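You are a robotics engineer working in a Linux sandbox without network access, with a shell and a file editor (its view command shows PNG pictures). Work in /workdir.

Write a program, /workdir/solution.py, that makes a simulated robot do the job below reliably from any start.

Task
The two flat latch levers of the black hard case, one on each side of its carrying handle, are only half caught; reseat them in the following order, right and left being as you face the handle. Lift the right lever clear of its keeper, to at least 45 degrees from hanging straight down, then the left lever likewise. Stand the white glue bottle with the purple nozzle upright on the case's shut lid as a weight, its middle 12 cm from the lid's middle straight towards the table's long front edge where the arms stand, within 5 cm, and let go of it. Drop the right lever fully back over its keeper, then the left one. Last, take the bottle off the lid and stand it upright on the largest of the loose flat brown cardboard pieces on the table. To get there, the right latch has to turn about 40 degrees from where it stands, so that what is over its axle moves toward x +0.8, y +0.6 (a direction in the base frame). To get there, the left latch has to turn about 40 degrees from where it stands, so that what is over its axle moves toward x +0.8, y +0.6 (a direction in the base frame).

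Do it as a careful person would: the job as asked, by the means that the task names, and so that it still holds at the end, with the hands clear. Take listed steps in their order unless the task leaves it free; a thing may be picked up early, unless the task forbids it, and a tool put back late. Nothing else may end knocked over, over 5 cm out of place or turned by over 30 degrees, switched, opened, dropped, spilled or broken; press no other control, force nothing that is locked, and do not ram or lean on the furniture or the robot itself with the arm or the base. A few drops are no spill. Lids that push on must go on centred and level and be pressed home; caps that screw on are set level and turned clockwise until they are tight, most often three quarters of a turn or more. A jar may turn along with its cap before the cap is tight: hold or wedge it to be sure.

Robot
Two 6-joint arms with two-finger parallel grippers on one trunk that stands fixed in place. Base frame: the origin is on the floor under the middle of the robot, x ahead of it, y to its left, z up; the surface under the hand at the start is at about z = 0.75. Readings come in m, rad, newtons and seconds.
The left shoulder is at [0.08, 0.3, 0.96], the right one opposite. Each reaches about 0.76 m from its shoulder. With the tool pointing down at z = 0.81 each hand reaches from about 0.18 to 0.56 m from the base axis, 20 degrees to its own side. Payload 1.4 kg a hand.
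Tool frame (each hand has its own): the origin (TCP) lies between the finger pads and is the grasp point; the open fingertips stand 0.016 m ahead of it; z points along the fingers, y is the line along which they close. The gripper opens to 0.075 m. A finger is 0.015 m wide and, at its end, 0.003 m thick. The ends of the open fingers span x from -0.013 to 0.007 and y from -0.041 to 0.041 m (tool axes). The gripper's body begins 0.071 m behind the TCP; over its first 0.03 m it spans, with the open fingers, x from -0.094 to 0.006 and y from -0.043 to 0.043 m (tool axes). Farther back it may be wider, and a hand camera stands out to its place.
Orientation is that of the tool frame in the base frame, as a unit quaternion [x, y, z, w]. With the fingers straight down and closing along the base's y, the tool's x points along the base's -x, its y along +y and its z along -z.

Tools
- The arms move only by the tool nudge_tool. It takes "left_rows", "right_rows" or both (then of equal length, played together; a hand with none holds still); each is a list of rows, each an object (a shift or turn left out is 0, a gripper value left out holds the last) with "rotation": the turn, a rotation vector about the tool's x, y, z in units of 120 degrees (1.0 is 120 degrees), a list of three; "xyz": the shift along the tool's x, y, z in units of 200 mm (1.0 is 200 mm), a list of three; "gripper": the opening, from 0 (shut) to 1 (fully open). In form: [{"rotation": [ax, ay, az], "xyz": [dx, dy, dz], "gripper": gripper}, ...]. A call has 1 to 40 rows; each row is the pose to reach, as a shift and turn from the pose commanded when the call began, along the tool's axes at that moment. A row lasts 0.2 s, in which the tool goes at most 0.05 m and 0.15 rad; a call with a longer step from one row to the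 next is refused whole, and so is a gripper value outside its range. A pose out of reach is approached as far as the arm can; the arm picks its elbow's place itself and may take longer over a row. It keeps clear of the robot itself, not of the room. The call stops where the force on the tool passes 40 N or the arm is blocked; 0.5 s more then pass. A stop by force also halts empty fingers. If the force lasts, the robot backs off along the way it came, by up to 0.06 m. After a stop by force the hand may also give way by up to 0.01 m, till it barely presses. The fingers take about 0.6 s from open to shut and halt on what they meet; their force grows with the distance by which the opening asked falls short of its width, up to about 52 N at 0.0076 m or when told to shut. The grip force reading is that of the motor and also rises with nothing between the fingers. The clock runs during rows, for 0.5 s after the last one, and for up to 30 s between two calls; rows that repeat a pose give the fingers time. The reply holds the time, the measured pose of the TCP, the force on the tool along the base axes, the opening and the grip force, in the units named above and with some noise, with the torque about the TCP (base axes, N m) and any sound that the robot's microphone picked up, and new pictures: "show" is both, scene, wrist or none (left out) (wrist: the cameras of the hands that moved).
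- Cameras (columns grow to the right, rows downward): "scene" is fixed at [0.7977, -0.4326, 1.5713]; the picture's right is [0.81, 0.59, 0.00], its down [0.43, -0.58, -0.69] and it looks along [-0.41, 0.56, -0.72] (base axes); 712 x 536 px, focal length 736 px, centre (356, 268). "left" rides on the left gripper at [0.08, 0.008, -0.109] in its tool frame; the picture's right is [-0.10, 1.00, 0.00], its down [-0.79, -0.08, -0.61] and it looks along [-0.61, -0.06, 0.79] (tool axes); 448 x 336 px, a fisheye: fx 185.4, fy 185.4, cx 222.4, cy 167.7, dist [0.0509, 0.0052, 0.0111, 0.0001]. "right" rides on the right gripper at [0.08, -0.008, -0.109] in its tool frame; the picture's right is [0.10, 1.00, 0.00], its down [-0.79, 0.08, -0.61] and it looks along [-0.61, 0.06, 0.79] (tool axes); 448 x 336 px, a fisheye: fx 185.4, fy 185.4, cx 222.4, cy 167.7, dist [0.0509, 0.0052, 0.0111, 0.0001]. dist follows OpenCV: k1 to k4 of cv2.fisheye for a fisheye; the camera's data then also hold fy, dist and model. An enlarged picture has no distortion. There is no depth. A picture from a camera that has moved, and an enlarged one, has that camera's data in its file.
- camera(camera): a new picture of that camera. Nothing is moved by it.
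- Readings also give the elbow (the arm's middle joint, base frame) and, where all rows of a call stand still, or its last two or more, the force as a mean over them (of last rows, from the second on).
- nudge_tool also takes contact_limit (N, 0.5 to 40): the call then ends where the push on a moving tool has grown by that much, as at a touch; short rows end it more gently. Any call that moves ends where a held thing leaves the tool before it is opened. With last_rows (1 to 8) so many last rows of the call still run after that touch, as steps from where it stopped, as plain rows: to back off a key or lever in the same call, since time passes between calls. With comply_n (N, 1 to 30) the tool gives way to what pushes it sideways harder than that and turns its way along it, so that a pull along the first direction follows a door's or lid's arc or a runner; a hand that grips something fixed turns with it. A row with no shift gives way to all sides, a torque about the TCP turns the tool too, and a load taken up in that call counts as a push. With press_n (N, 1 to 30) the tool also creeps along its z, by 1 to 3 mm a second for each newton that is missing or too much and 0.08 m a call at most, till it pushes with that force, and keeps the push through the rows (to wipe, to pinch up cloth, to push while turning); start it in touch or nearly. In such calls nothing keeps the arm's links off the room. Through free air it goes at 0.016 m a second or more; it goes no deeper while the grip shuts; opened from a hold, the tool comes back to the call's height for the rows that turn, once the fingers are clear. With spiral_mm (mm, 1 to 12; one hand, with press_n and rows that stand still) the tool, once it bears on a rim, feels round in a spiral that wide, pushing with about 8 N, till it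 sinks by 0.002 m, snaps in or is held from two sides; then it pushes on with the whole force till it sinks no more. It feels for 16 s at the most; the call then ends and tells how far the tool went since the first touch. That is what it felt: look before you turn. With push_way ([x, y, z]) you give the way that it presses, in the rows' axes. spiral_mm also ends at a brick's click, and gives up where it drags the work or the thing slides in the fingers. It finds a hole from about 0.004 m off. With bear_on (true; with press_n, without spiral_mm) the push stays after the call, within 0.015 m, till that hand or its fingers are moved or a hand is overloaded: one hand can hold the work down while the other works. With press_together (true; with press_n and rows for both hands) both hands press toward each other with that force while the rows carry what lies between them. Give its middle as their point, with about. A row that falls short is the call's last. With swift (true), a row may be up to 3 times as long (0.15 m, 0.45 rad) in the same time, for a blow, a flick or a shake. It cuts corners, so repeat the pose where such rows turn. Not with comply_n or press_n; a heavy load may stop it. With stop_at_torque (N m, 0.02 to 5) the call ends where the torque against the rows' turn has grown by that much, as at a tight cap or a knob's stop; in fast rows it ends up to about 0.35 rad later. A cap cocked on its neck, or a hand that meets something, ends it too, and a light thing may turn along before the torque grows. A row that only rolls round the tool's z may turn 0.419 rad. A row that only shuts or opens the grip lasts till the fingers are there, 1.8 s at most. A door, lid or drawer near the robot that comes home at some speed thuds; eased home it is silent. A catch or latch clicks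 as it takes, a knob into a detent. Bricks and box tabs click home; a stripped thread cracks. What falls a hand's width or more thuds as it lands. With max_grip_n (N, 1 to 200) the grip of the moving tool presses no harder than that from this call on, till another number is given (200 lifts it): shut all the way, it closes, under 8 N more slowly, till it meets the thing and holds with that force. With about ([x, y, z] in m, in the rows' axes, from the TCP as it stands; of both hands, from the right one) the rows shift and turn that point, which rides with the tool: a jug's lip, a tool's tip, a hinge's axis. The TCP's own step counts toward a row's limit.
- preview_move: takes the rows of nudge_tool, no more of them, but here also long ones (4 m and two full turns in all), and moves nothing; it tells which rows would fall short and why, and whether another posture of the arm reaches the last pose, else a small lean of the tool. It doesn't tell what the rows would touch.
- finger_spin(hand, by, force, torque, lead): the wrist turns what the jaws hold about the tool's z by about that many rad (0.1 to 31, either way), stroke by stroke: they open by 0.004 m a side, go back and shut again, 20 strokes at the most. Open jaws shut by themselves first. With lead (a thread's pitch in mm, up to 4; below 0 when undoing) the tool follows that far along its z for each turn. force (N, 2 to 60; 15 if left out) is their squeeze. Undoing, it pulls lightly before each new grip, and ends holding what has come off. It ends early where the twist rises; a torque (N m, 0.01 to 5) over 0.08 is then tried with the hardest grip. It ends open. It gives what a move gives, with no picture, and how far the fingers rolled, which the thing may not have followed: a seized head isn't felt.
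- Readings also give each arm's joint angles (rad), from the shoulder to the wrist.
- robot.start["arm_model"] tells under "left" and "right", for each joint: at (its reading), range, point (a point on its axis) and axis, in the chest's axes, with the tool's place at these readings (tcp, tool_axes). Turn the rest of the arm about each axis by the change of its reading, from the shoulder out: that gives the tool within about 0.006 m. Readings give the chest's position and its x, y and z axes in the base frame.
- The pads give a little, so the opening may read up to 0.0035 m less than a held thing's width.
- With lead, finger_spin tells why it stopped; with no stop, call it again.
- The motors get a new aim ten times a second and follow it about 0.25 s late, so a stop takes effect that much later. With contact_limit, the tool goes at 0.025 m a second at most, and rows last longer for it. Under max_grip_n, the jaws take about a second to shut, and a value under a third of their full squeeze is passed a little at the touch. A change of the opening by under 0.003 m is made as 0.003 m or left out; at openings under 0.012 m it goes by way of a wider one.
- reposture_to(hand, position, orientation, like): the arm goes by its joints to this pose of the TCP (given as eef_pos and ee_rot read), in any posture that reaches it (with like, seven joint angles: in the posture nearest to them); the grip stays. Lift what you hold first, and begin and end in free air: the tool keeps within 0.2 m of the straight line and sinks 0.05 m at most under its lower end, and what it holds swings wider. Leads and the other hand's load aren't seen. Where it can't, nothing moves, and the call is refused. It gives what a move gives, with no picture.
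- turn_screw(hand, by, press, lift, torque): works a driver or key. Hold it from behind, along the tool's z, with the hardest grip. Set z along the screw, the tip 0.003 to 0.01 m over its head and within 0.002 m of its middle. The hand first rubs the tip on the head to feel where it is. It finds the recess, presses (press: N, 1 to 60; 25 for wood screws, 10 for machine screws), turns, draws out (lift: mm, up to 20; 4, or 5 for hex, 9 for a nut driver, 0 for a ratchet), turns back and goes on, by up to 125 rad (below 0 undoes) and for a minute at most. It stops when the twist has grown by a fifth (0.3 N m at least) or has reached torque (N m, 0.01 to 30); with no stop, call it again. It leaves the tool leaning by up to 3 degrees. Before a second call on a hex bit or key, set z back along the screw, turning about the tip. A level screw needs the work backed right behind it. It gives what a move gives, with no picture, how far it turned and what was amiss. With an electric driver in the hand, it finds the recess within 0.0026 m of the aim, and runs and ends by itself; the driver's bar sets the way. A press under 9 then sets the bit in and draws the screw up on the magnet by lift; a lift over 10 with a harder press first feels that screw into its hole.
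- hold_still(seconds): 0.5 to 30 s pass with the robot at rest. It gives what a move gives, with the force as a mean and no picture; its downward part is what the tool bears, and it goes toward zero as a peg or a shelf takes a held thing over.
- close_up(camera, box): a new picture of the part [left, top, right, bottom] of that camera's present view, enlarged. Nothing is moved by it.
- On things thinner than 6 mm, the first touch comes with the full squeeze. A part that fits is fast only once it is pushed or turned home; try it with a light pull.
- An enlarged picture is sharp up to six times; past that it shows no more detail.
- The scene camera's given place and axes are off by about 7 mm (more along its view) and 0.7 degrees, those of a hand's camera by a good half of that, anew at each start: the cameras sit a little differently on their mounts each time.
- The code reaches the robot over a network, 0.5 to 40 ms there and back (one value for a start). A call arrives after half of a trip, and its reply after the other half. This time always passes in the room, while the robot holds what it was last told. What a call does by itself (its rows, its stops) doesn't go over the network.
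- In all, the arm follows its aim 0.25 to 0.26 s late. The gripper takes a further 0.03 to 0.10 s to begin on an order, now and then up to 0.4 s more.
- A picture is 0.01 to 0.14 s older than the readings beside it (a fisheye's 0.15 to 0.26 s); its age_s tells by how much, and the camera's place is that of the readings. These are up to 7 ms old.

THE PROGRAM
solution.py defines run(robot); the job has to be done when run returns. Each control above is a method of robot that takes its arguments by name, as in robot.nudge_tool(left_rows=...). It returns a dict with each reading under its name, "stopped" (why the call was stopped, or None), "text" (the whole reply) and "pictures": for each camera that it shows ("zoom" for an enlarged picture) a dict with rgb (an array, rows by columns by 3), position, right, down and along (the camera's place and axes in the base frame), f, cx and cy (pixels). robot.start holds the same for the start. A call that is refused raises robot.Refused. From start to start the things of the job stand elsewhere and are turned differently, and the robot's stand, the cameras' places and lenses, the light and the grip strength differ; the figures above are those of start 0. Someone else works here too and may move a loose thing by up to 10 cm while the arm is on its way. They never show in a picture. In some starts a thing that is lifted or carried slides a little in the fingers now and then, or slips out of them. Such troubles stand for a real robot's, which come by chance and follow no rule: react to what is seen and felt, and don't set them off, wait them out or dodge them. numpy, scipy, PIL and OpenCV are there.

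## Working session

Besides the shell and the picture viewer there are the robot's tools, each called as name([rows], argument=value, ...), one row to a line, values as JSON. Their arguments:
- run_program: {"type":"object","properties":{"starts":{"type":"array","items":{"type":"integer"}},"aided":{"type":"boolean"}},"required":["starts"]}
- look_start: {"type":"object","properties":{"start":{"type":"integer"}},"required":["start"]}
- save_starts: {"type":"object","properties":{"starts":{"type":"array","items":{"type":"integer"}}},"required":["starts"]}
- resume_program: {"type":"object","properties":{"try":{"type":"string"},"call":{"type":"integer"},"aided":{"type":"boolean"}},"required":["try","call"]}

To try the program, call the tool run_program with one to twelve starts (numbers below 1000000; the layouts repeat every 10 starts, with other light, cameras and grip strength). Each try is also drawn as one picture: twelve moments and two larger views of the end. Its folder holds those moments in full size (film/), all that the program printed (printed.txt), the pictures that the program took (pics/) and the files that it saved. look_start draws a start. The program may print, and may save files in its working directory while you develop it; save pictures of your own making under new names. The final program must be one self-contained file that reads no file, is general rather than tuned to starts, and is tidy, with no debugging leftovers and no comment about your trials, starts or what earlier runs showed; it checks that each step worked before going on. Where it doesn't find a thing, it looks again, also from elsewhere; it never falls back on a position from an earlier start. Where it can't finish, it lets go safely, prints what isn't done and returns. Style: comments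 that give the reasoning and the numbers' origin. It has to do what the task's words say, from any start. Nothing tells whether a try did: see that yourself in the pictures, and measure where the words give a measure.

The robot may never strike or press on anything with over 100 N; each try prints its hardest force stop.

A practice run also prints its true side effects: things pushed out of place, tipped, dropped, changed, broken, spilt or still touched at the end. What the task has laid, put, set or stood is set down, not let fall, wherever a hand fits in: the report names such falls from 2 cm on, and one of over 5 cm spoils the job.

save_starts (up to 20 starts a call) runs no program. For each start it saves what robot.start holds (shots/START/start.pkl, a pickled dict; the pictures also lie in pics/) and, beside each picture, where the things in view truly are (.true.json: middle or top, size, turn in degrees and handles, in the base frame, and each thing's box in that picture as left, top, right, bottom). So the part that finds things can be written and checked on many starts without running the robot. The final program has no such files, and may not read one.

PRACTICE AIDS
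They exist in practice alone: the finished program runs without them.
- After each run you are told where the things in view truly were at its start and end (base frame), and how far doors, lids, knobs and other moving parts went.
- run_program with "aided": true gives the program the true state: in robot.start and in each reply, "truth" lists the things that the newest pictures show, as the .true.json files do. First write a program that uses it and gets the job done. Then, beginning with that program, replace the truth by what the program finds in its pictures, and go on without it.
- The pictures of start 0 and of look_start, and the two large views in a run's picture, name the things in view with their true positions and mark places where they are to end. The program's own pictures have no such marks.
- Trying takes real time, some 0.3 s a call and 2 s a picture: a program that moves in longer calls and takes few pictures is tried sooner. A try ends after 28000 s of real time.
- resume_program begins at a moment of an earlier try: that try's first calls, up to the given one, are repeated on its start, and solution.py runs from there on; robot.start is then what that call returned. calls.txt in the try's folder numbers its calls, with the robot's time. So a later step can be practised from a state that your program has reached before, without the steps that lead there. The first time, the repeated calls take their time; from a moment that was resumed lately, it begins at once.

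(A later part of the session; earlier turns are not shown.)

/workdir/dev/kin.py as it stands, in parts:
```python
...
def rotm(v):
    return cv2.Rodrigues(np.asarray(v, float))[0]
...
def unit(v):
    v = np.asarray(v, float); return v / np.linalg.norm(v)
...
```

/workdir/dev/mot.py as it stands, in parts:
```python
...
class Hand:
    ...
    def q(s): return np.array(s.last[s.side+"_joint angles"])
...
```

View /workdir/view/a.png

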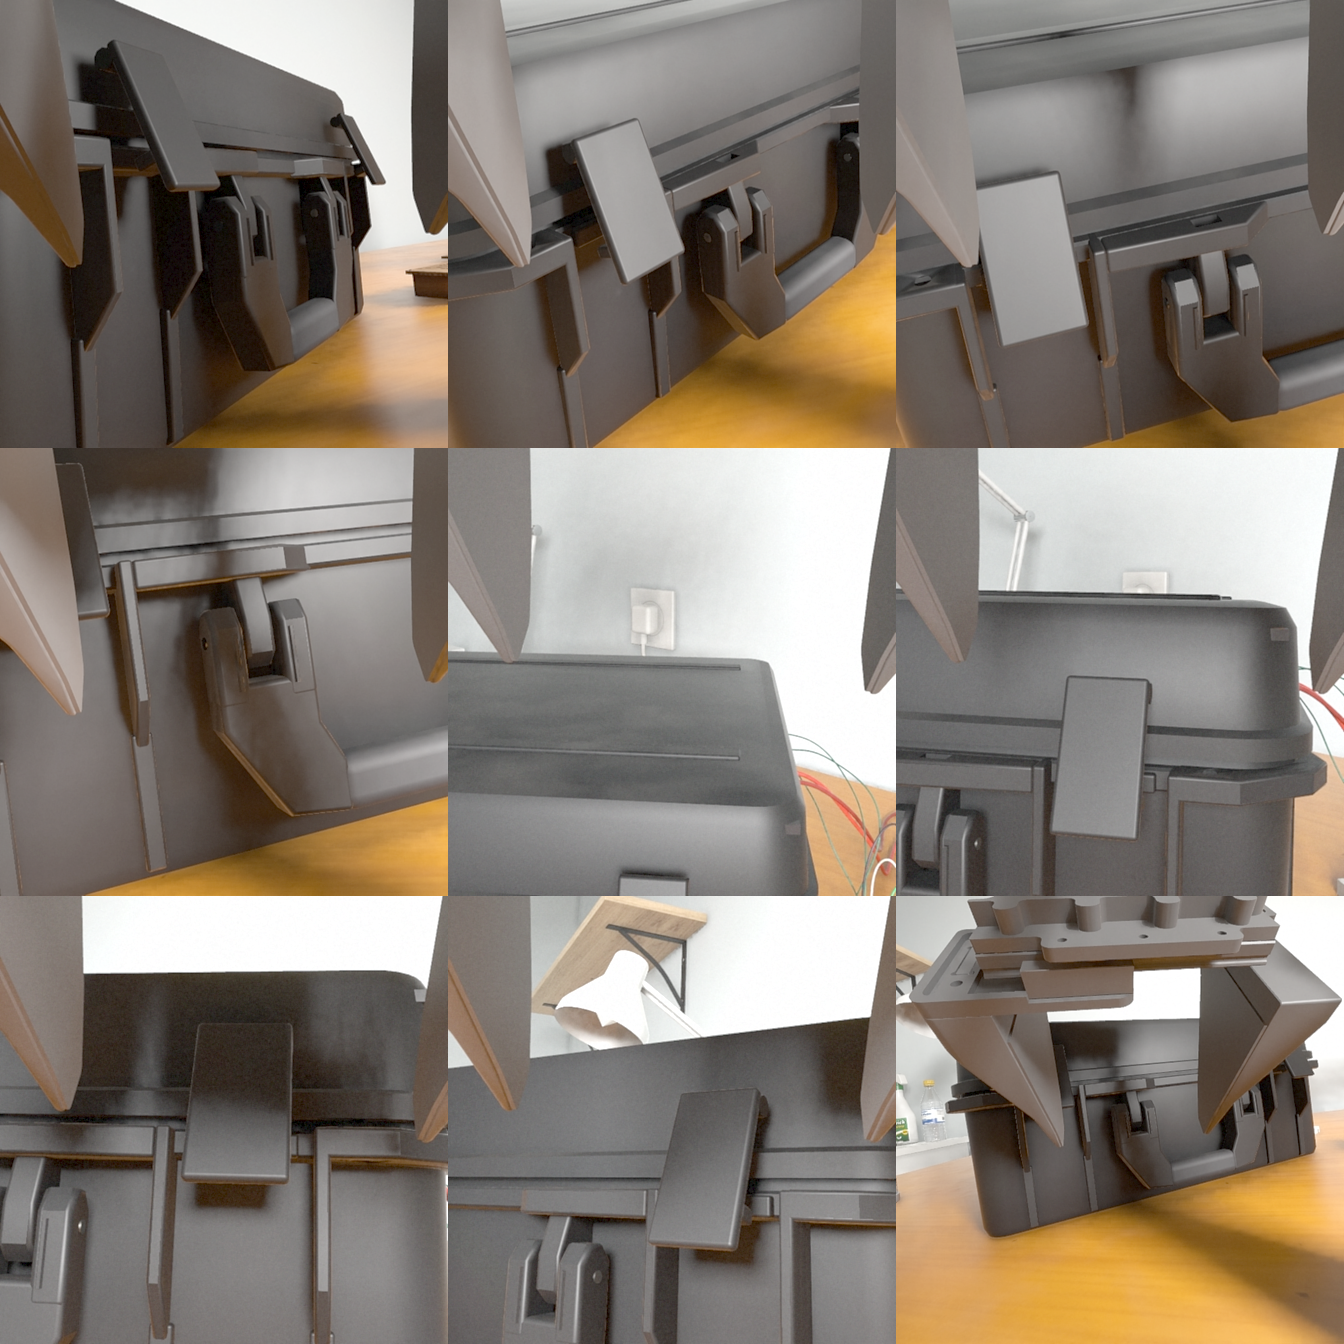

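```bash
cd /workdir/dev && cat > ba.py <<'EOF'
import pickle; from kin import *
from scipy.optimize import least_squares
np.set_printoptions(precision=1,suppress=True,linewidth=200)
L=pickle.load(open('../runs/004_start2/log.pkl','rb'))
tiles=[r['zooms'][1] for r in L]+[L[3]['zooms'][0]]
C=rotm([0,0,np.radians(35)]); O=np.array([.6285,.0435,.75])
# name, side(+1 left), tile, x, y (mosaic)
obs=[('TO',1,0,117,41),('TI',1,0,152,48),('BO',1,0,176,190),('BI',1,0,219,188),
('TO',1,1,575,138),('TI',1,1,638,119),('BO',1,1,629,282),('BI',1,1,683,251),
('TI',1,2,1058,172),('BO',1,2,1003,346),('BI',1,2,1087,326),('BI',1,3,108,613),('TI',1,3,82,464),
('TI',-1,5,1068,677),('TO',-1,5,1147,678),('BI',-1,5,1052,833),('BO',-1,5,1136,837),
('TI',-1,6,198,1023),('TO',-1,6,292,1022),('BI',-1,6,183,1179),('BO',-1,6,291,1182),
('TI',-1,7,681,1092),('TO',-1,7,757,1088),('BI',-1,7,646,1243),('BO',-1,7,737,1247),
('TO',-1,0,345,114),('BI',-1,0,372,183),('BO',-1,0,385,183),
('ok',1,0,119,293),('oe',1,0,88,348),('ok',1,1,583,352),('oe',1,1,570,374),('oe',1,2,991,398),
('ik',1,0,200,270),('ie',1,0,174,314),('ik',1,1,680,290),('ie',1,1,660,313),('ik',1,2,1107,350),('ie',1,2,1107,365),('ik',1,3,142,710),('ie',1,3,141,744),
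('it',1,3,126,562),('it',1,2,1098,252),('it',-1,6,163,1127),('it',-1,5,1043,768),
('ib',1,3,157,870),('ib',1,2,1117,438),('ib',1,1,665,395),('ib',1,0,175,440),
('ik',-1,6,154,1283),('ie',-1,6,163,1337),('ok',-1,6,323,1290),('oe',-1,6,321,1343),
('ot',-1,6,317,1129),('ot',-1,5,1169,780),('ot',1,0,111,139),('ot',1,1,570,235),('ot',1,2,965,287),('ot',-1,7,781,1195),
('h1',1,3,293,814),('h1',1,2,1232,421),('h1',1,1,757,338),('h1',1,0,272,370),
('h2',1,3,351,806),('h2',1,2,1279,410),('h2',1,1,785,323),('h2',1,0,293,364),
('h3',1,3,222,732),('h3',1,2,1180,363),('h3',1,1,717,288),('h3',1,0,237,291),
('f1',1,3,287,546),('f1',1,2,1243,224),('f1',-1,7,524,1192),
('ib',1,8,1095,1212),('ie',1,8,1087,1155),('ik',1,8,1086,1138),('h1',1,8,1146,1187),('h2',1,8,1172,1183),('h3',1,8,1114,1150),('it',1,8,1080,1084),('oe',1,8,1027,1170),('ob',1,8,1041,1225),('ib',-1,8,1285,1163),('ob',-1,8,1304,1157),
]
names=sorted({o[0] for o in obs}-{'TO','TI','BO','BI'})
init={'ok':(0,138,70),'oe':(8,138,60),'ik':(0,94,70),'ie':(8,94,60),'it':(0,94,105),'ib':(8,94,3),'ob':(8,138,3),'ot':(0,136,105),'h1':(-5,45,15),'h2':(-5,30,15),'h3':(-5,70,40),'f1':(0,55,105)}
th=np.radians(19.6)
def pts(x):
    P={n:x[4+3*i:7+3*i] for i,n in enumerate(names)}
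    w,t,a,b=x[:4]
    d=np.array([-np.sin(th),0,-np.cos(th)]); o=np.array([-np.cos(th),0,np.sin(th)]); pv=np.array([0,116.3,130])
    for n,(yy,s) in {'TO':(w,a),'TI':(-w,a),'BO':(w,b),'BI':(-w,b)}.items(): P[n]=pv+d*s+o*t+[0,yy,0]
    return P
n0=4+3*len(names)
def res(x,v=False):
    P=pts(x); r=[]
    for n,s,t,px,py in obs:
        c=tiles[t]; dc=x[n0+6*t:n0+6*t+6]
        Rc=rotm(np.radians(dc[3:]))@np.column_stack([c['right'],c['down'],c['along']])
        X=O+C@(P[n]*[1,s,1])/1e3; q=Rc.T@(X-c['position']-dc[:3]/1e3)
        e=np.array([c['f']*q[0]/q[2]+c['cx']-(447-px%448),c['f']*q[1]/q[2]+c['cy']-(447-py%448)]); r+=list(e/1.5)
        if v and np.abs(e).max()>3: print(n,s,t,e)
    r+=list((x[n0:].reshape(-1,6)/[8,8,8,3,3,3]).ravel())
    r+=[(P['ib'][2]-3)/2,(P['ob'][2]-P['ib'][2])/1,(P['ob'][0]-P['ib'][0])/1,(x[1]-5)/3]
    return np.array(r)
x0=np.r_[13,5,-3,45,np.ravel([init[n] for n in names]),np.zeros(6*len(tiles))].astype(float)
s=least_squares(res,x0,loss='soft_l1'); res(s.x,True)
print('w,t,a,b',s.x[:4]); 
for k,v in pts(s.x).items(): print(k,v)
print(s.x[n0:].reshape(-1,6))
pickle.dump(s.x[n0:].reshape(-1,6),open('ba.pkl','wb'))
EOF
python3 ba.py
```

```text
TI 1 0 [-11.8  -6.3]
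BO 1 1 [ 3.1 -0.6]
BO -1 7 [ 4.3 -1.1]
TO -1 0 [-4.7 -0.9]
ik 1 2 [-5.3 -3.1]
ik 1 3 [-1.1 10.3]
h2 1 0 [0.4 3.5]
h3 1 3 [-0.3  8.4]
h3 1 1 [-3.7 -3.6]
h3 1 8 [-4.7  1. ]
ib -1 8 [ 9.6 -0.7]
w,t,a,b [13.7  7.4 -3.3 46.9]
f1 [-10.4  41.1 103.2]
h1 [-12.5  51.6  16.8]
h2 [-13.2  31.1  14.9]
h3 [-8.9 69.9 49.4]
ib [ 7.4 94.2  3. ]
ie [ 3.8 94.4 45.9]
ik [-7.5 93.7 61.1]
it [ -6.5  93.3 103.8]
ob [  7.6 134.6   2.4]
oe [  4.9 139.7  45.2]
ok [ -7.  139.5  60.6]
ot [ -7.3 137.9 103.6]
TO [ -5.9 130.  135.6]
TI [ -5.9 102.6 135.6]
BO [-22.7 130.   88.3]
BI [-22.7 102.6  88.3]
[[  4.4   6.2   1.7   1.8   2.7  -0.6]
 [  3.5   9.3   0.8   2.3   2.1  -0.7]
 [  1.5   6.8   0.8   3.2   2.7  -0.4]
 [  3.4   9.2  -0.1   2.6   2.7   0.6]
 [ -0.   -0.    0.    0.    0.   -0. ]
 [ -3.9  -8.   -1.4   4.1   2.7   0.2]
 [-12.3   4.5   2.8   3.2   2.7  -3. ]
 [-14.4   2.3  -3.6   3.7   2.4  -1.6]
 [  3.2   3.3 -10.1   4.2   0.6   1.9]]
```

```bash
cd /workdir/dev && cat > f1.py <<'EOF'
import pickle; from kin import *
from PIL import Image
np.set_printoptions(precision=4,suppress=True,linewidth=200)
rows=[]
for side in ('left','right'):
  ims=[]
  for i in range(8):
    s=pickle.load(open(f'../shots/{i}/start.pkl','rb')); c=s['pictures'][side]
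    R=Rot.from_quat(s[side+'_ee_rot']).as_matrix(); p=np.array(s[side+'_eef_pos'])
    if i<5: print(i,side,R.T@(c['position']-p),R.T@c['along'],c['f'],c['cx'],c['cy'],c['dist'],c['rgb'].shape)
    ims.append(cv2.resize(c['rgb'][120:270,100:345],None,fx=1.5,fy=1.5,interpolation=cv2.INTER_CUBIC))
  rows+= [np.hstack(ims[:4]),np.hstack(ims[4:])]
Image.fromarray(np.vstack(rows)).save('../view/a.png')
EOF
python3 f1.py
```

```text
0 left [ 0.0798  0.0081 -0.1098] [-0.6089 -0.0594  0.791 ] 185.4 222.4 167.7 [0.0509 0.0052 0.0111 0.0001] (336, 448, 3)
1 left [ 0.0802  0.0082 -0.1096] [-0.6085 -0.0612  0.7913] 185.4 222.4 167.7 [0.0509 0.0052 0.0111 0.0001] (336, 448, 3)
2 left [ 0.0803  0.0082 -0.1095] [-0.6102 -0.0599  0.79  ] 185.4 222.4 167.7 [0.0509 0.0052 0.0111 0.0001] (336, 448, 3)
3 left [ 0.0797  0.0079 -0.1098] [-0.6094 -0.0599  0.7906] 185.4 222.4 167.7 [0.0509 0.0052 0.0111 0.0001] (336, 448, 3)
4 left [ 0.081   0.0083 -0.1092] [-0.6078 -0.0611  0.7918] 185.4 222.4 167.7 [0.0509 0.0052 0.0111 0.0001] (336, 448, 3)
0 right [ 0.0806 -0.0064 -0.1089] [-0.609   0.0609  0.7908] 185.4 222.4 167.7 [0.0509 0.0052 0.0111 0.0001] (336, 448, 3)
1 right [ 0.0812 -0.0066 -0.109 ] [-0.6092  0.058   0.7909] 185.4 222.4 167.7 [0.0509 0.0052 0.0111 0.0001] (336, 448, 3)
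2 right [ 0.0791 -0.0065 -0.1089] [-0.6092  0.0605  0.7906] 185.4 222.4 167.7 [0.0509 0.0052 0.0111 0.0001] (336, 448, 3)
3 right [ 0.0786 -0.0081 -0.1087] [-0.6102  0.0608  0.79  ] 185.4 222.4 167.7 [0.0509 0.0052 0.0111 0.0001] (336, 448, 3)
4 right [ 0.0812 -0.0076 -0.1089] [-0.6086  0.0584  0.7914] 185.4 222.4 167.7 [0.0509 0.0052 0.0111 0.0001] (336, 448, 3)
```

View /workdir/view/a.png

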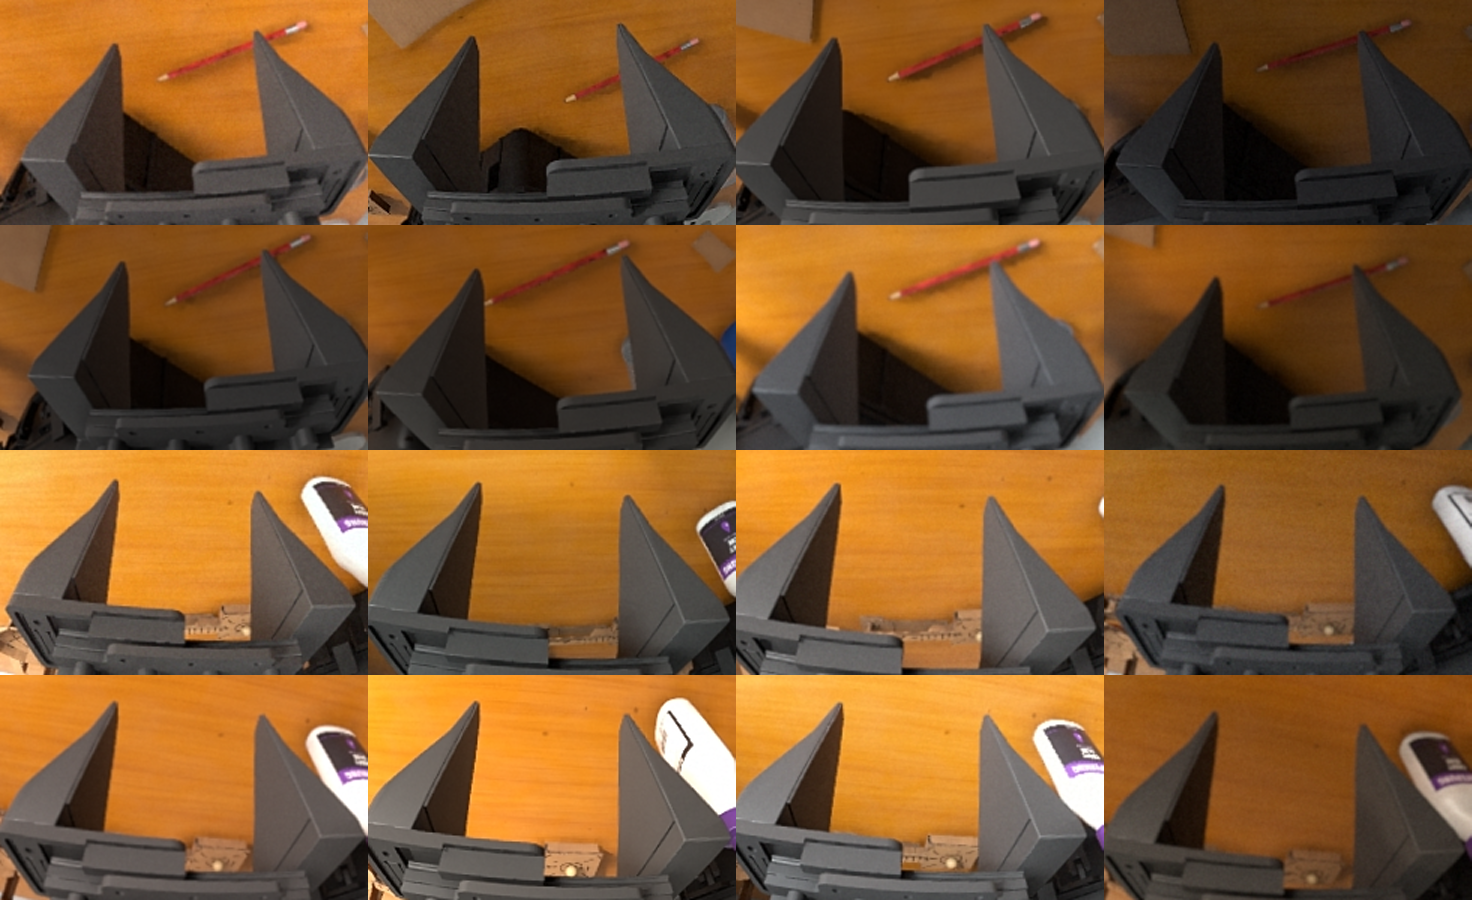

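```bash
cd /workdir/dev && cat > rect.py <<'EOF'
import pickle; from kin import *
from PIL import Image
L=pickle.load(open('../runs/004_start2/log.pkl','rb')); B=pickle.load(open('ba.pkl','rb'))
C=rotm([0,0,np.radians(35)]); O=np.array([.6285,.0435,.75])
def rect(c,dc,X0,y0,y1,k=4):
    Y,Z=np.meshgrid(np.arange(y0,y1,-1/k),np.arange(175,-10,-1/k))
    P=O+np.stack([Y*0+X0,Y,Z],-1)@C.T/1e3
    Rc=rotm(np.radians(dc[3:]))@np.column_stack([c['right'],c['down'],c['along']])
    q=(P-c['position']-dc[:3]/1e3)@Rc
    im=cv2.remap(c['rgb'],(c['f']*q[...,0]/q[...,2]+c['cx']).astype('f4'),(c['f']*q[...,1]/q[...,2]+c['cy']).astype('f4'),cv2.INTER_CUBIC)
    im=(255*(im/255.)**0.5).astype(np.uint8).copy()
    for y in range(y0,y1,-10):
        for z in range(170,-10,-10): cv2.circle(im,((y0-y)*k,(175-z)*k),1,(0,255,255) if y%50 and z%50 else (255,0,0),-1)
        if y%20==0: cv2.putText(im,str(y),((y0-y)*k-12,12),0,0.4,(255,0,0),1)
    for z in range(170,-10,-10): cv2.putText(im,str(z),(0,(175-z)*k+4),0,0.4,(255,0,0),1)
    print(C.T@(c['position']+dc[:3]/1e3-O)*1e3)
    return im
a=rect(L[3]['zooms'][0],B[3],-7,200,-150)
b=np.hstack([rect(L[6]['zooms'][0],B[6],-7,-10,-210),rect(L[3]['zooms'][1],B[3],-7,140,-10)])
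Image.fromarray(np.vstack([a,b])).save('../view/a.png')
EOF
python3 rect.py
```

```text
[-203.92536947  125.08548833   86.60997919]
[-189.38605322 -127.80959394   81.52116333]
[-203.92536947  125.08548833   86.60997919]
```

View /workdir/view/a.png

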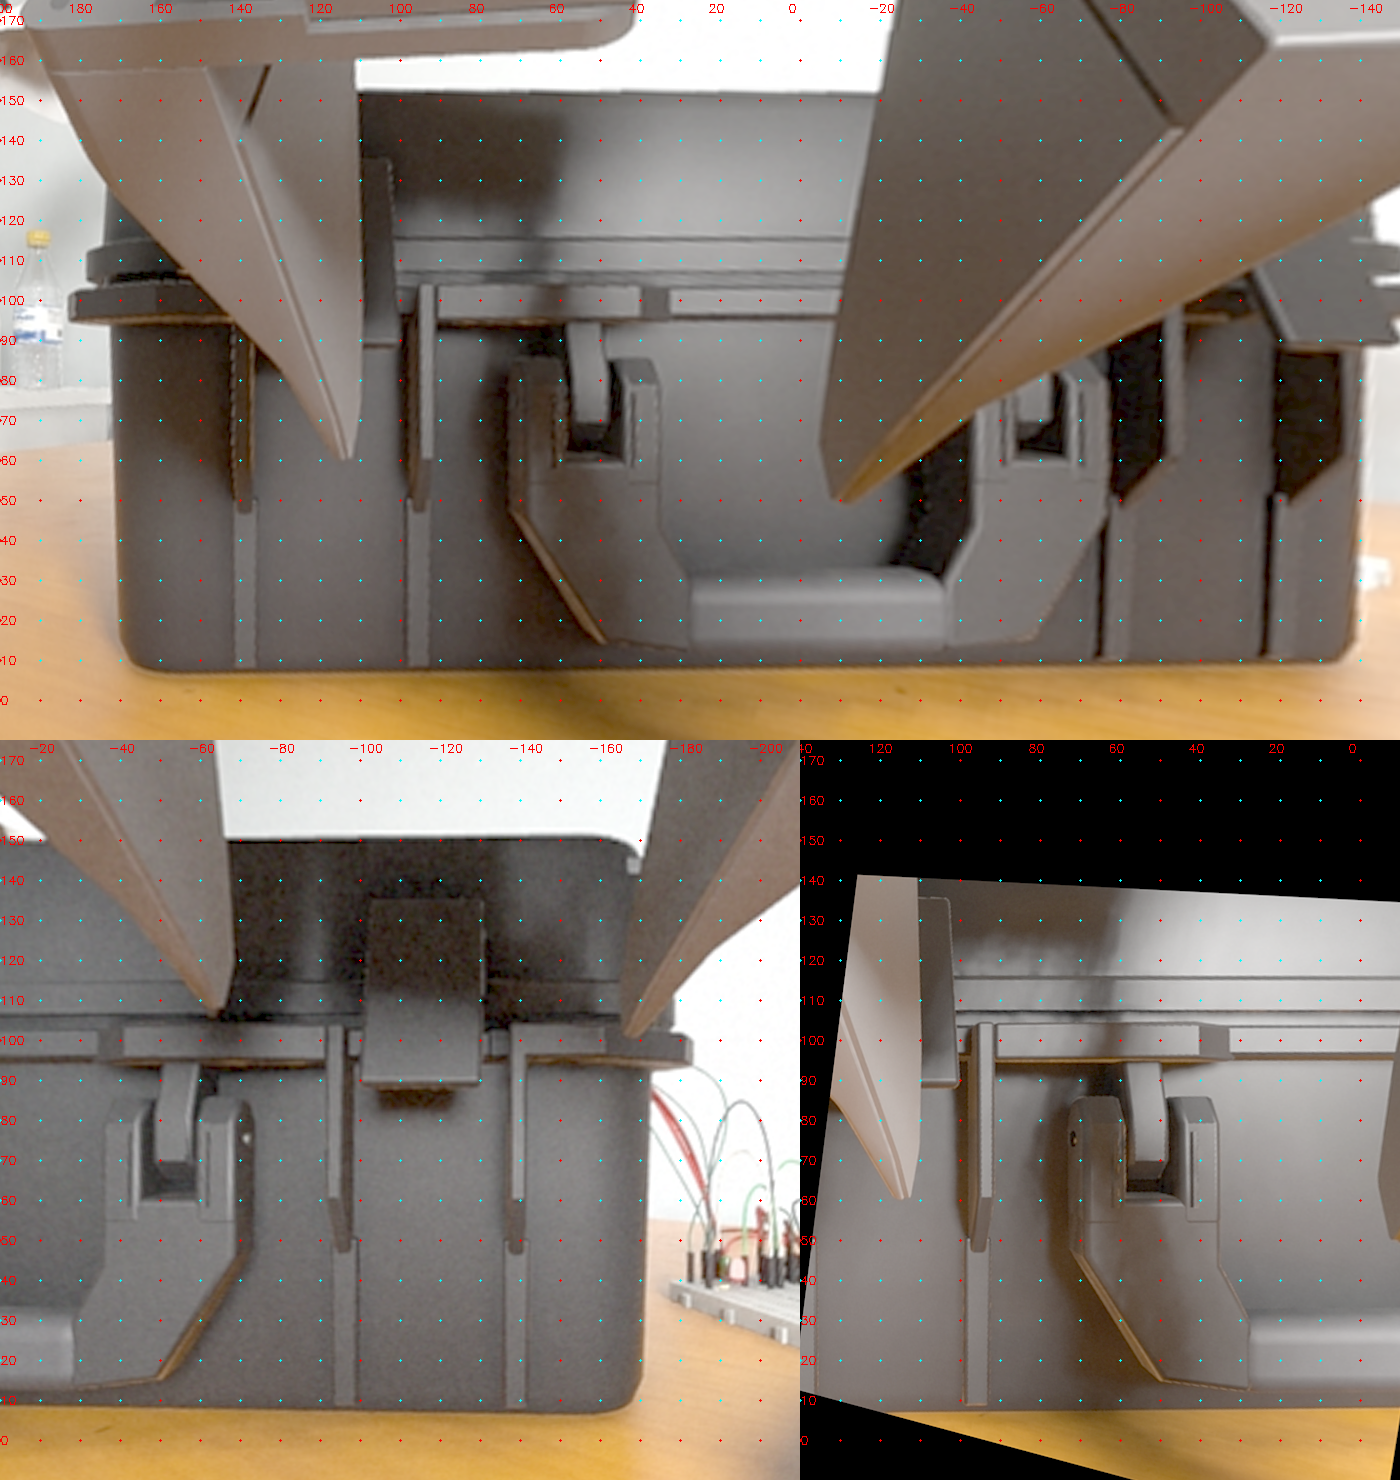

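```bash
cd /workdir/dev && cat > vis.py <<'EOF'
from kin import *
MM=1e-3
class View:
    def __init__(s, pic):
        s.rgb=pic["rgb"]; s.h,s.w=s.rgb.shape[:2]
        s.c=np.array(pic["position"],float)
        u,_,vt=np.linalg.svd(np.column_stack([pic["right"],pic["down"],pic["along"]])); s.R=u@vt
        s.f,s.mid=pic["f"],np.array([pic["cx"],pic["cy"]]); s.dist=pic.get("dist")
    def local(s,P): return (P-s.c)@s.R
    def pix(s,q):
        if s.dist is None: return s.mid+s.f*q[...,:2]/np.maximum(q[...,2:],1e-3)
        r=np.linalg.norm(q[...,:2],axis=-1,keepdims=True)+1e-9; t=np.arctan2(r,q[...,2:])
        return s.mid+s.f*q[...,:2]/r*t*np.polyval(np.r_[np.asarray(s.dist)[::-1],1],t*t)
    def project(s,P): return s.pix(s.local(np.asarray(P)))
    def rays(s,px):
        d=(np.asarray(px,float)-s.mid)/s.f
        if s.dist is None: q=np.concatenate([d,np.ones_like(d[...,:1])],-1)
        else:
            r=np.linalg.norm(d,axis=-1,keepdims=True)+1e-9; t=r
            for _ in range(8): t=r/np.polyval(np.r_[np.asarray(s.dist)[::-1],1],t*t)
            q=np.concatenate([d/r*np.sin(t),np.cos(t)],-1)
        return q/np.linalg.norm(q,axis=-1,keepdims=True)@s.R.T
def sample(img,px,border=0.0):
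    px=np.asarray(px,np.float32); sh=px.shape[:-1]
    out=cv2.remap(img,px.reshape(-1,sh[-1],2),None,cv2.INTER_LINEAR,borderMode=cv2.BORDER_CONSTANT,borderValue=border)
    return out.reshape(sh+img.shape[2:])
def blur(a,s): return cv2.GaussianBlur(a,(0,0),s)
def hand_mask(v,p,R,width,grow=3):
    m=np.zeros((v.h,v.w),np.uint8); w=width/2
    parts=[[(x,y,z) for x in (-.094,.008) for y in (-.052,.052) for z in (-.069,-.1)]]
    for s in (-1,1):
        parts.append([(x,s*(w+y),z) for x,y,z in [(.006,0,.016),(.006,.003,.016),(-.004,0,.016),(-.004,.003,.016),(.007,0,-.07),(.007,.022,-.07),(-.06,0,-.07),(-.06,.022,-.07),(.007,.022,-.052),(-.055,0,-.05)]])
    for P in parts:
        P=np.array(P); P=np.concatenate([(P[:,None]*t+P[None]*(1-t)).reshape(-1,3) for t in (0,.25,.5)])
        px=np.clip(v.project(p+P@R.T),-3000,3000)
        cv2.fillConvexPoly(m,cv2.convexHull(px.astype(np.int32)),1)
    return cv2.dilate(m,np.ones((2*grow+1,)*2,np.uint8))>0
NB=12
class Edges:
    def __init__(s,img,hidden=None,scales=(6,2.5,1.0),weak=None):
        g=blur(img,0.8); s.h,s.w=img.shape[:2]
        gx,gy=cv2.Sobel(g,cv2.CV_32F,1,0)/8,cv2.Sobel(g,cv2.CV_32F,0,1)/8
        maps=[]
        for k in range(NB):
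            a=np.pi*k/NB; c,sn=np.cos(a),np.sin(a)
            y,x=np.mgrid[-5:6,-5:6]; K=np.exp(-(x*c+y*sn)**2/.4-(y*c-x*sn)**2/14).astype(np.float32); K/=K.sum()
            e=np.abs(cv2.filter2D(gx*c+gy*sn,-1,K))-np.abs(cv2.filter2D(gy*c-gx*sn,-1,K))
            maps.append(np.maximum(e if e.ndim==2 else e.max(2),0))
        maps=np.array(maps,np.float32); top=maps.max(0)
        s.weak=weak or max(3*np.median(top if hidden is None else top[~hidden]),0.012)
        maps=maps/(maps+np.float32(s.weak))
        if hidden is not None: maps[:,hidden]=0.12
        s.levels=[np.vstack([blur(m,sc) for m in maps]) for sc in scales]
    def at(s,px,bins,level):
        inside=(px[...,0]>=0)&(px[...,0]<=s.w-1)&(px[...,1]>=0)&(px[...,1]<=s.h-1)
        q=px+np.stack([0*bins,bins*s.h],-1)
        return np.where(inside,sample(s.levels[level],q),0.12)
def bins_of(d):
    return np.round((np.arctan2(d[...,1],d[...,0])+np.pi/2)/np.pi*NB).astype(int)%NB
def evolve(score,spread,rounds,size=120,first=4000,seed=0):
    rng=np.random.default_rng(seed); spread=np.asarray(spread,float); d=len(spread)
    X=rng.normal(size=(first,d))*spread; X[0]=0
    for level,n in enumerate(rounds):
        S=score(X,level)
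        if level==0: k=np.argsort(-S)[:size]; X,S=X[k],S[k]
        for _ in range(n):
            a,b=rng.integers(size,size=(2,size)); best=np.argsort(-S)[rng.integers(size//5,size=size)]
            Y=X+rng.uniform(0,.9,(size,1))*(X[best]-X)+rng.uniform(.2,.7,(size,1))*(X[a]-X[b])+rng.normal(size=X.shape)*spread*.01
            T=score(Y,level); up=T>S; X[up],S[up]=Y[up],T[up]
    k=np.argmax(S); return X[k],S[k]
def along_lines(lines,step):
    P,T,I=[],[],[]
    for i,(a,b) in enumerate(lines):
        a,b=np.array(a,float),np.array(b,float); n=max(1,int(round(np.linalg.norm(b-a)/step)))
        P+=[a+(b-a)*(k+.5)/n for k in range(n)]; T+=[unit(b-a)]*n; I+=[i]*n
    return np.array(P),np.array(T),np.array(I)
def acrossY(x,z,y0,y1): return ((x,y0,z),(x,y1,z))
def upZ(x,y,z0,z1): return ((x,y,z0),(x,y,z1))
FRONT=[acrossY(12,0,0,150),acrossY(12,158,0,150),acrossY(4,117,0,98),acrossY(4,108,0,98),acrossY(4,117,135,155),acrossY(4,108,135,155),
 acrossY(-10,96.5,42,90),acrossY(-10,104,42,90),acrossY(-7,97,142,158),acrossY(-7,104,142,158),acrossY(4,97,0,28),acrossY(4,104,0,28),
 upZ(-7.3,92,62,102),upZ(-7.3,95.3,62,102),upZ(-7.3,137.7,62,102),upZ(-7.3,141,62,96),
 upZ(7.5,91.5,4,42),upZ(7.5,97,4,42),upZ(7.5,136.5,4,42),upZ(7.5,142,4,42),
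 upZ(-11,70,51,80),upZ(-11,36,46,80),((-11,70,49),(-12,51,16)),((-12,36,43),(-12,31,33)),((-12,51,16),(-12,31,15)),
 acrossY(-5,33,0,28),acrossY(-5,14,0,28),acrossY(-11,62,46,60),upZ(-11,45,63,78),upZ(-11,61,63,78),upZ(-12,30,16,32)]
def mirrored(lines): return list(lines)+[tuple((x,-y,z) for x,y,z in l) for l in lines]
def limbs(cam):
    out=[]
    for s in (1,-1):
        c=np.array([32,s*158.]); d=unit(c-cam[:2]); e=c+20*s*np.array([-d[1],d[0]])
        out+=[upZ(e[0],e[1],12,90),upZ(e[0],e[1],122,148)]
    return out
def moved(X,P,about):
    Rm=Rot.from_rotvec(X[:,3:6]).as_matrix()
    return (P-about)@Rm.transpose(0,2,1)+(about+X[:,:3])[:,None]
def grey(v): return np.log(v.rgb.astype(np.float32).mean(2)+10)
def fit_front(v,hidden,O,C,about,spread=(.018,.06),lines=None):
    """O,C: prior pose of the case. returns O,C,score"""
    cam=C.T@(v.c-O)/MM
    lb=limbs(cam)
    P,T,I=along_lines(mirrored(lines or FRONT)+lb,7); P=P*MM
    g=grey(v); E=Edges(g,hidden)
    Rl=v.R.T@C; tl=v.local(O)
    proj=lambda Q: v.pix(Q@Rl.T+tl)
    bins=bins_of(proj(P+T*MM)-proj(P))
    S,_,K=along_lines(mirrored((lines or FRONT)[:2])+lb,14); S=S*MM
    out=np.array([[0,0,-1],[0,0,1]]*2+[[0,1,0]]*2+[[0,-1,0]]*2)[K]*MM
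    gs=blur(g,2); gs[hidden]=np.nan
    sig=np.repeat(spread,3)
    def score(X,level):
        e=E.at(proj(moved(X,P,about)),bins,level).mean(1)
        k=(7,4,3)[level]
        c=sample(gs,proj(moved(X,S+k*out,about)),np.nan)-sample(gs,proj(moved(X,S-k*out,about)),np.nan)
        c=np.nan_to_num(np.clip(c,-.3,.6),nan=.3).mean(1)
        return e+(.4,.25,.1)[level]*c-.0015*((X/sig)**2).sum(1)
    x,s=evolve(score,sig,(20,25,35))
    Rm=rotm(x[3:]); O2=O+C@(about+x[:3]-Rm@about); C2=C@Rm
    px=v.project(O2+P@C2.T); ok=sample((~hidden).astype(np.float32),px[None])[0]>.5
    q=E.at(px[None],bins,2)[0][ok].mean()
    return O2,C2,q,x,ok.mean()
def lever_lines(y,deg,cam=None,w=13.7,t=7.4,a=-3.3,b=46.9):
    th=np.radians(deg); d=np.array([-np.sin(th),0,-np.cos(th)]); o=np.array([-np.cos(th),0,np.sin(th)])
    c=lambda s,k,t=t: np.array([0,y+k*w,130])+d*s+o*t
    return [(c(a,1),c(b,1)),(c(a,-1),c(b,-1)),(c(b,1),c(b,-1)),(c(a,1),c(a,-1))]
def draw(v,lines,O,C,im=None,col=(0,255,0),k=1):
    if im is None: im=cv2.resize((255*(v.rgb/255.)**.55).astype(np.uint8),None,fx=k,fy=k,interpolation=cv2.INTER_CUBIC)
    P,_,_=along_lines(lines,4)
    for x,y in (v.project(O+P*MM@C.T)+.5)*k-.5:
        if 0<=x<im.shape[1]-1 and 0<=y<im.shape[0]-1: im[int(round(y)),int(round(x))]=col; im[int(round(y))-1,int(round(x))]=col
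    return im
EOF
cat > t1.py <<'EOF'
import pickle,time; from vis import *
from PIL import Image
np.set_printoptions(precision=1,suppress=True,linewidth=200)
L=pickle.load(open('../runs/003_start0/log.pkl','rb'))+pickle.load(open('../runs/004_start2/log.pkl','rb'))
C=rotm([0,0,np.radians(35)]); O=np.array([.6285,.0435,.75]); ims=[]; keep=[]
for r in L:
    sd=r['side']; p=np.array(r['last'][sd+'_eef_pos']); R=Rot.from_quat(r['last'][sd+'_ee_rot']).as_matrix()
    v=View(r['zooms'][0]); hid=hand_mask(v,p,R,r['last'][sd+'_width']); t=time.time()
    about=np.array([0,.1163 if sd=='left' else -.1163,.09])
    O2,C2,q,x,vis=fit_front(v,hid,O,C,about)
    print(sd,r['tag'],'%.2f %.2f'%(q,vis),x[:3]*1e3,np.degrees(x[3:]),'%.1fs'%(time.time()-t))
    im=draw(v,mirrored(FRONT)+limbs(C2.T@(v.c-O2)/MM),O2,C2); draw(v,lever_lines(116.3,19.6)+lever_lines(-116.3,19.6),O2,C2,im,(255,0,0))
    im[cv2.morphologyEx(hid.astype(np.uint8),cv2.MORPH_GRADIENT,np.ones((2,2)))>0]=(0,0,255)
    ims.append(im[::-1,::-1])
ims=[ims[i] for i in (0,1,3,4,5,7,8,10,11)]
Image.fromarray(np.vstack([np.hstack(ims[i:i+3]) for i in (0,3,6)])).save('../view/a.png')
EOF
python3 t1.py
```

```text
left high 0.45 0.98 [-1.3 -4.8 18.2] [-1.8 -1.9  1.6] 0.6s
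left far 0.68 0.64 [ 3.3 -6.  10.7] [-3.3 -2.   0.8] 0.5s
left mid 0.70 0.50 [ 3.9 -1.6  9.3] [-2.6 -2.2  1.1] 0.5s
left near 0.69 0.41 [ 4.3 -1.3  8.6] [-2.9 -2.5  1.4] 0.5s
left side 0.66 0.82 [ 5.1 -3.7 10.9] [-2.9 -2.3  1. ] 0.6s
left prof 0.61 0.97 [-6.6 -0.2  9.4] [-2.8 -1.1  0. ] 0.5s
left profhigh 0.51 0.75 [-23.9   6.8  23.6] [ 1.9  3.  11.9] 0.5s
left high 0.52 0.87 [ -9.1 -12.1   4.6] [-3.4 -1.   0.4] 0.5s
left mid 0.63 0.79 [-12.1  -7.    2.4] [-3.8 -2.3 -0. ] 0.6s
right high 0.51 0.90 [ 0.  -6.7 -2.9] [-3.8  0.1  2.4] 0.5s
right mid 0.56 0.84 [ 2.3 -3.2 -1.9] [-3.7 -0.4  2.6] 0.5s
right near 0.66 0.66 [ 5.1 -0.9 -3.6] [-3.9 -1.   1.2] 0.5s
right side 0.59 0.98 [ 8.7 -5.2 -4. ] [-3.8 -2.1  1.8] 0.5s
```

View /workdir/view/a.png

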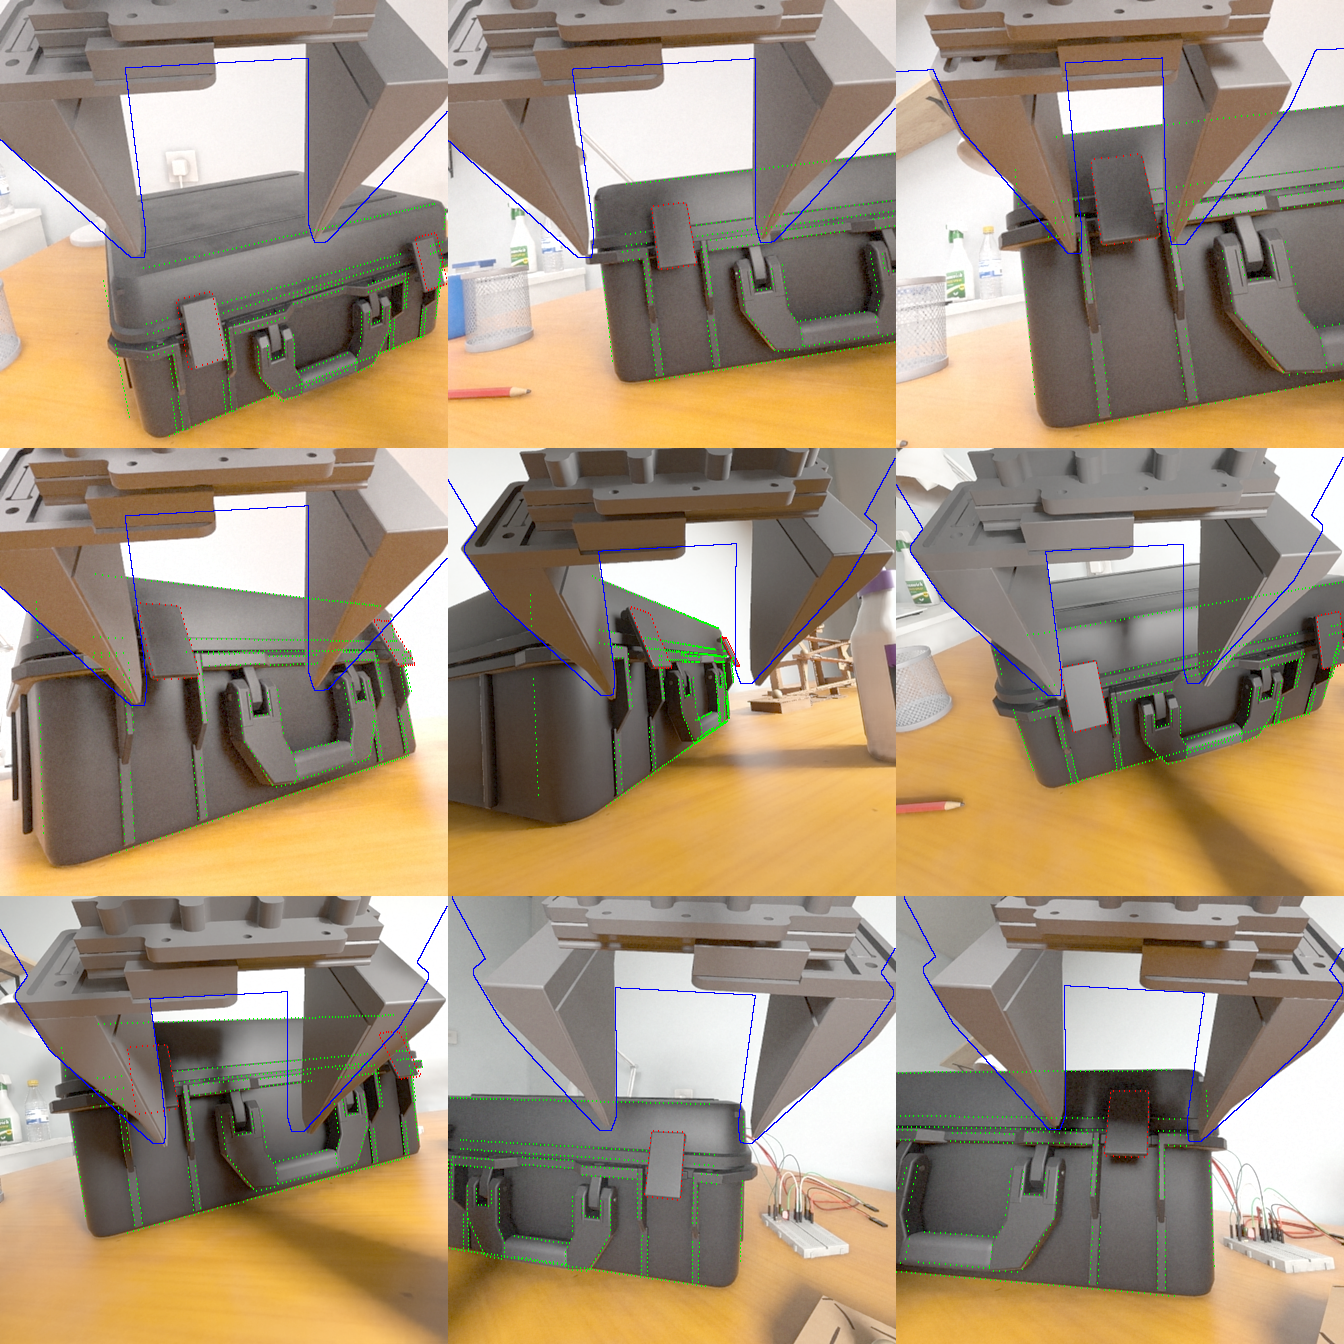

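```bash
cd /workdir/dev && cat > t2.py <<'EOF'
import pickle,time; from vis import *
np.set_printoptions(precision=2,suppress=True,linewidth=200)
for f in ('003_start0','004_start2'):
  for r in pickle.load(open(f'../runs/{f}/log.pkl','rb'))[::2]:
    sd=r['side']; p=np.array(r['last'][sd+'_eef_pos']); R=Rot.from_quat(r['last'][sd+'_ee_rot']).as_matrix()
    for c in (r['pic'],r['zooms'][0]): print(sd,R.T@(c['position']-p)*1e3,R.T@c['along']*100,end=' ')
    print()
def tips(v,p,R,w):
    a=blur(v.rgb.astype(np.float32),0.7)
    warm=(a[...,0]-a[...,2])/(a[...,0]+a[...,2]+10)
    out=[]
    for s in (-1,1):
        g=p+R@[.005,s*(w/2+.0015),.016]; u=v.project(g); r=int(v.f*.09)
        x0,y0=int(u[0]-r),int(u[1]-r); win=warm[y0:y0+3*r,x0:x0+2*r]
        thr=(np.median(win[:r//2])+np.percentile(win,8))/2
        n,lab,st,_=cv2.connectedComponentsWithStats((win<thr).astype(np.uint8))
        k=max(range(1,n),key=lambda k:(lab[-1]==k).sum()); ys,xs=np.nonzero(lab==k)
        t=ys<=ys.min()+1; out.append([x0+xs[t].mean(),y0+ys.min()-.5])
    return np.array(out)
for side in ('left','right'):
  A=[]
  for i in range(20):
    s=pickle.load(open(f'../shots/{i}/start.pkl','rb')); v=View(s['pictures'][side])
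    R=Rot.from_quat(s[side+'_ee_rot']).as_matrix(); p=np.array(s[side+'_eef_pos'])
    d=v.rays(tips(v,p,R,.075))@R
    # the two tips differ by 78 mm along y only
    k=np.linalg.lstsq(np.column_stack([-d[0],d[1]]),[0,.078,0],rcond=None)[0]
    A.append(((k[0]*d[0]+k[1]*d[1])/2+R.T@(v.c-p))*1e3)
  A=np.array(A); print(side,A.mean(0),A.std(0)); print(A.T)
EOF
python3 t2.py
```

```text
left [  79.61    8.43 -109.22] [-60.88  -5.99  79.1 ] left [  79.62    8.46 -109.36] [-60.88  -6.03  79.1 ] 
left [  79.86    8.13 -109.12] [-61.    -5.92  79.01] left [  79.83    8.21 -109.07] [-61.    -5.9   79.01] 
left [  79.92    8.12 -109.36] [-61.01  -5.77  79.02] left [  79.92    8.12 -109.36] [-61.01  -5.76  79.02] 
left [  80.02    8.1  -109.52] [-61.02  -5.68  79.03] left [  80.02    8.1  -109.52] [-61.02  -5.68  79.03] 
left [  79.7     7.85 -109.56] [-60.84  -5.88  79.14] left [  79.7     7.85 -109.56] [-60.84  -5.88  79.14] 
right [  79.45   -7.34 -107.92] [-60.88   6.08  79.1 ] right [  79.45   -7.34 -107.92] [-60.88   6.08  79.1 ] 
right [  80.09   -7.28 -107.82] [-60.83   6.05  79.14] right [  80.09   -7.28 -107.82] [-60.83   6.05  79.14] 
left [ 7.33 -0.64 12.6 ] [3.76 2.15 3.41]
[[ 4.96 12.4  14.24  8.    9.28  9.11  5.21 -0.17 10.34  5.12  2.64  4.24  4.95 14.59  7.4   3.98  7.3   8.41 10.46  4.18]
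 [ 0.74 -2.85 -4.64  0.22  5.3  -0.41  0.65 -1.66 -2.64 -2.88 -1.66  0.18 -2.22 -2.91  1.03 -1.89  1.44  0.49  0.37  0.62]
 [16.54 14.05  9.34 12.78 18.76 11.44 13.88 14.87  5.13 15.75 10.54 10.22 15.14  8.63 14.73 13.27 14.05 11.23  6.13 15.6 ]]
right [ 7.45 -1.11 13.23] [4.19 2.81 5.19]
[[ 6.45  8.93  9.1   1.16 11.33 11.43 10.86  6.61  8.29  7.02 10.72  1.65  1.87 10.75  5.6   7.98 14.68 -2.05 12.02  4.61]
 [ 2.53  0.73 -2.73  1.71  1.48  0.41 -4.43  1.39 -6.72 -5.8   0.09  0.22 -2.78 -4.79 -0.6   2.05  2.66 -1.81 -2.92 -2.95]
 [17.37 11.49  7.42 18.79 14.17 11.82 14.3  10.3  12.19 12.15  6.16 14.93 11.01 14.69 13.46 10.42 11.63 31.89 11.46  9.01]]
```

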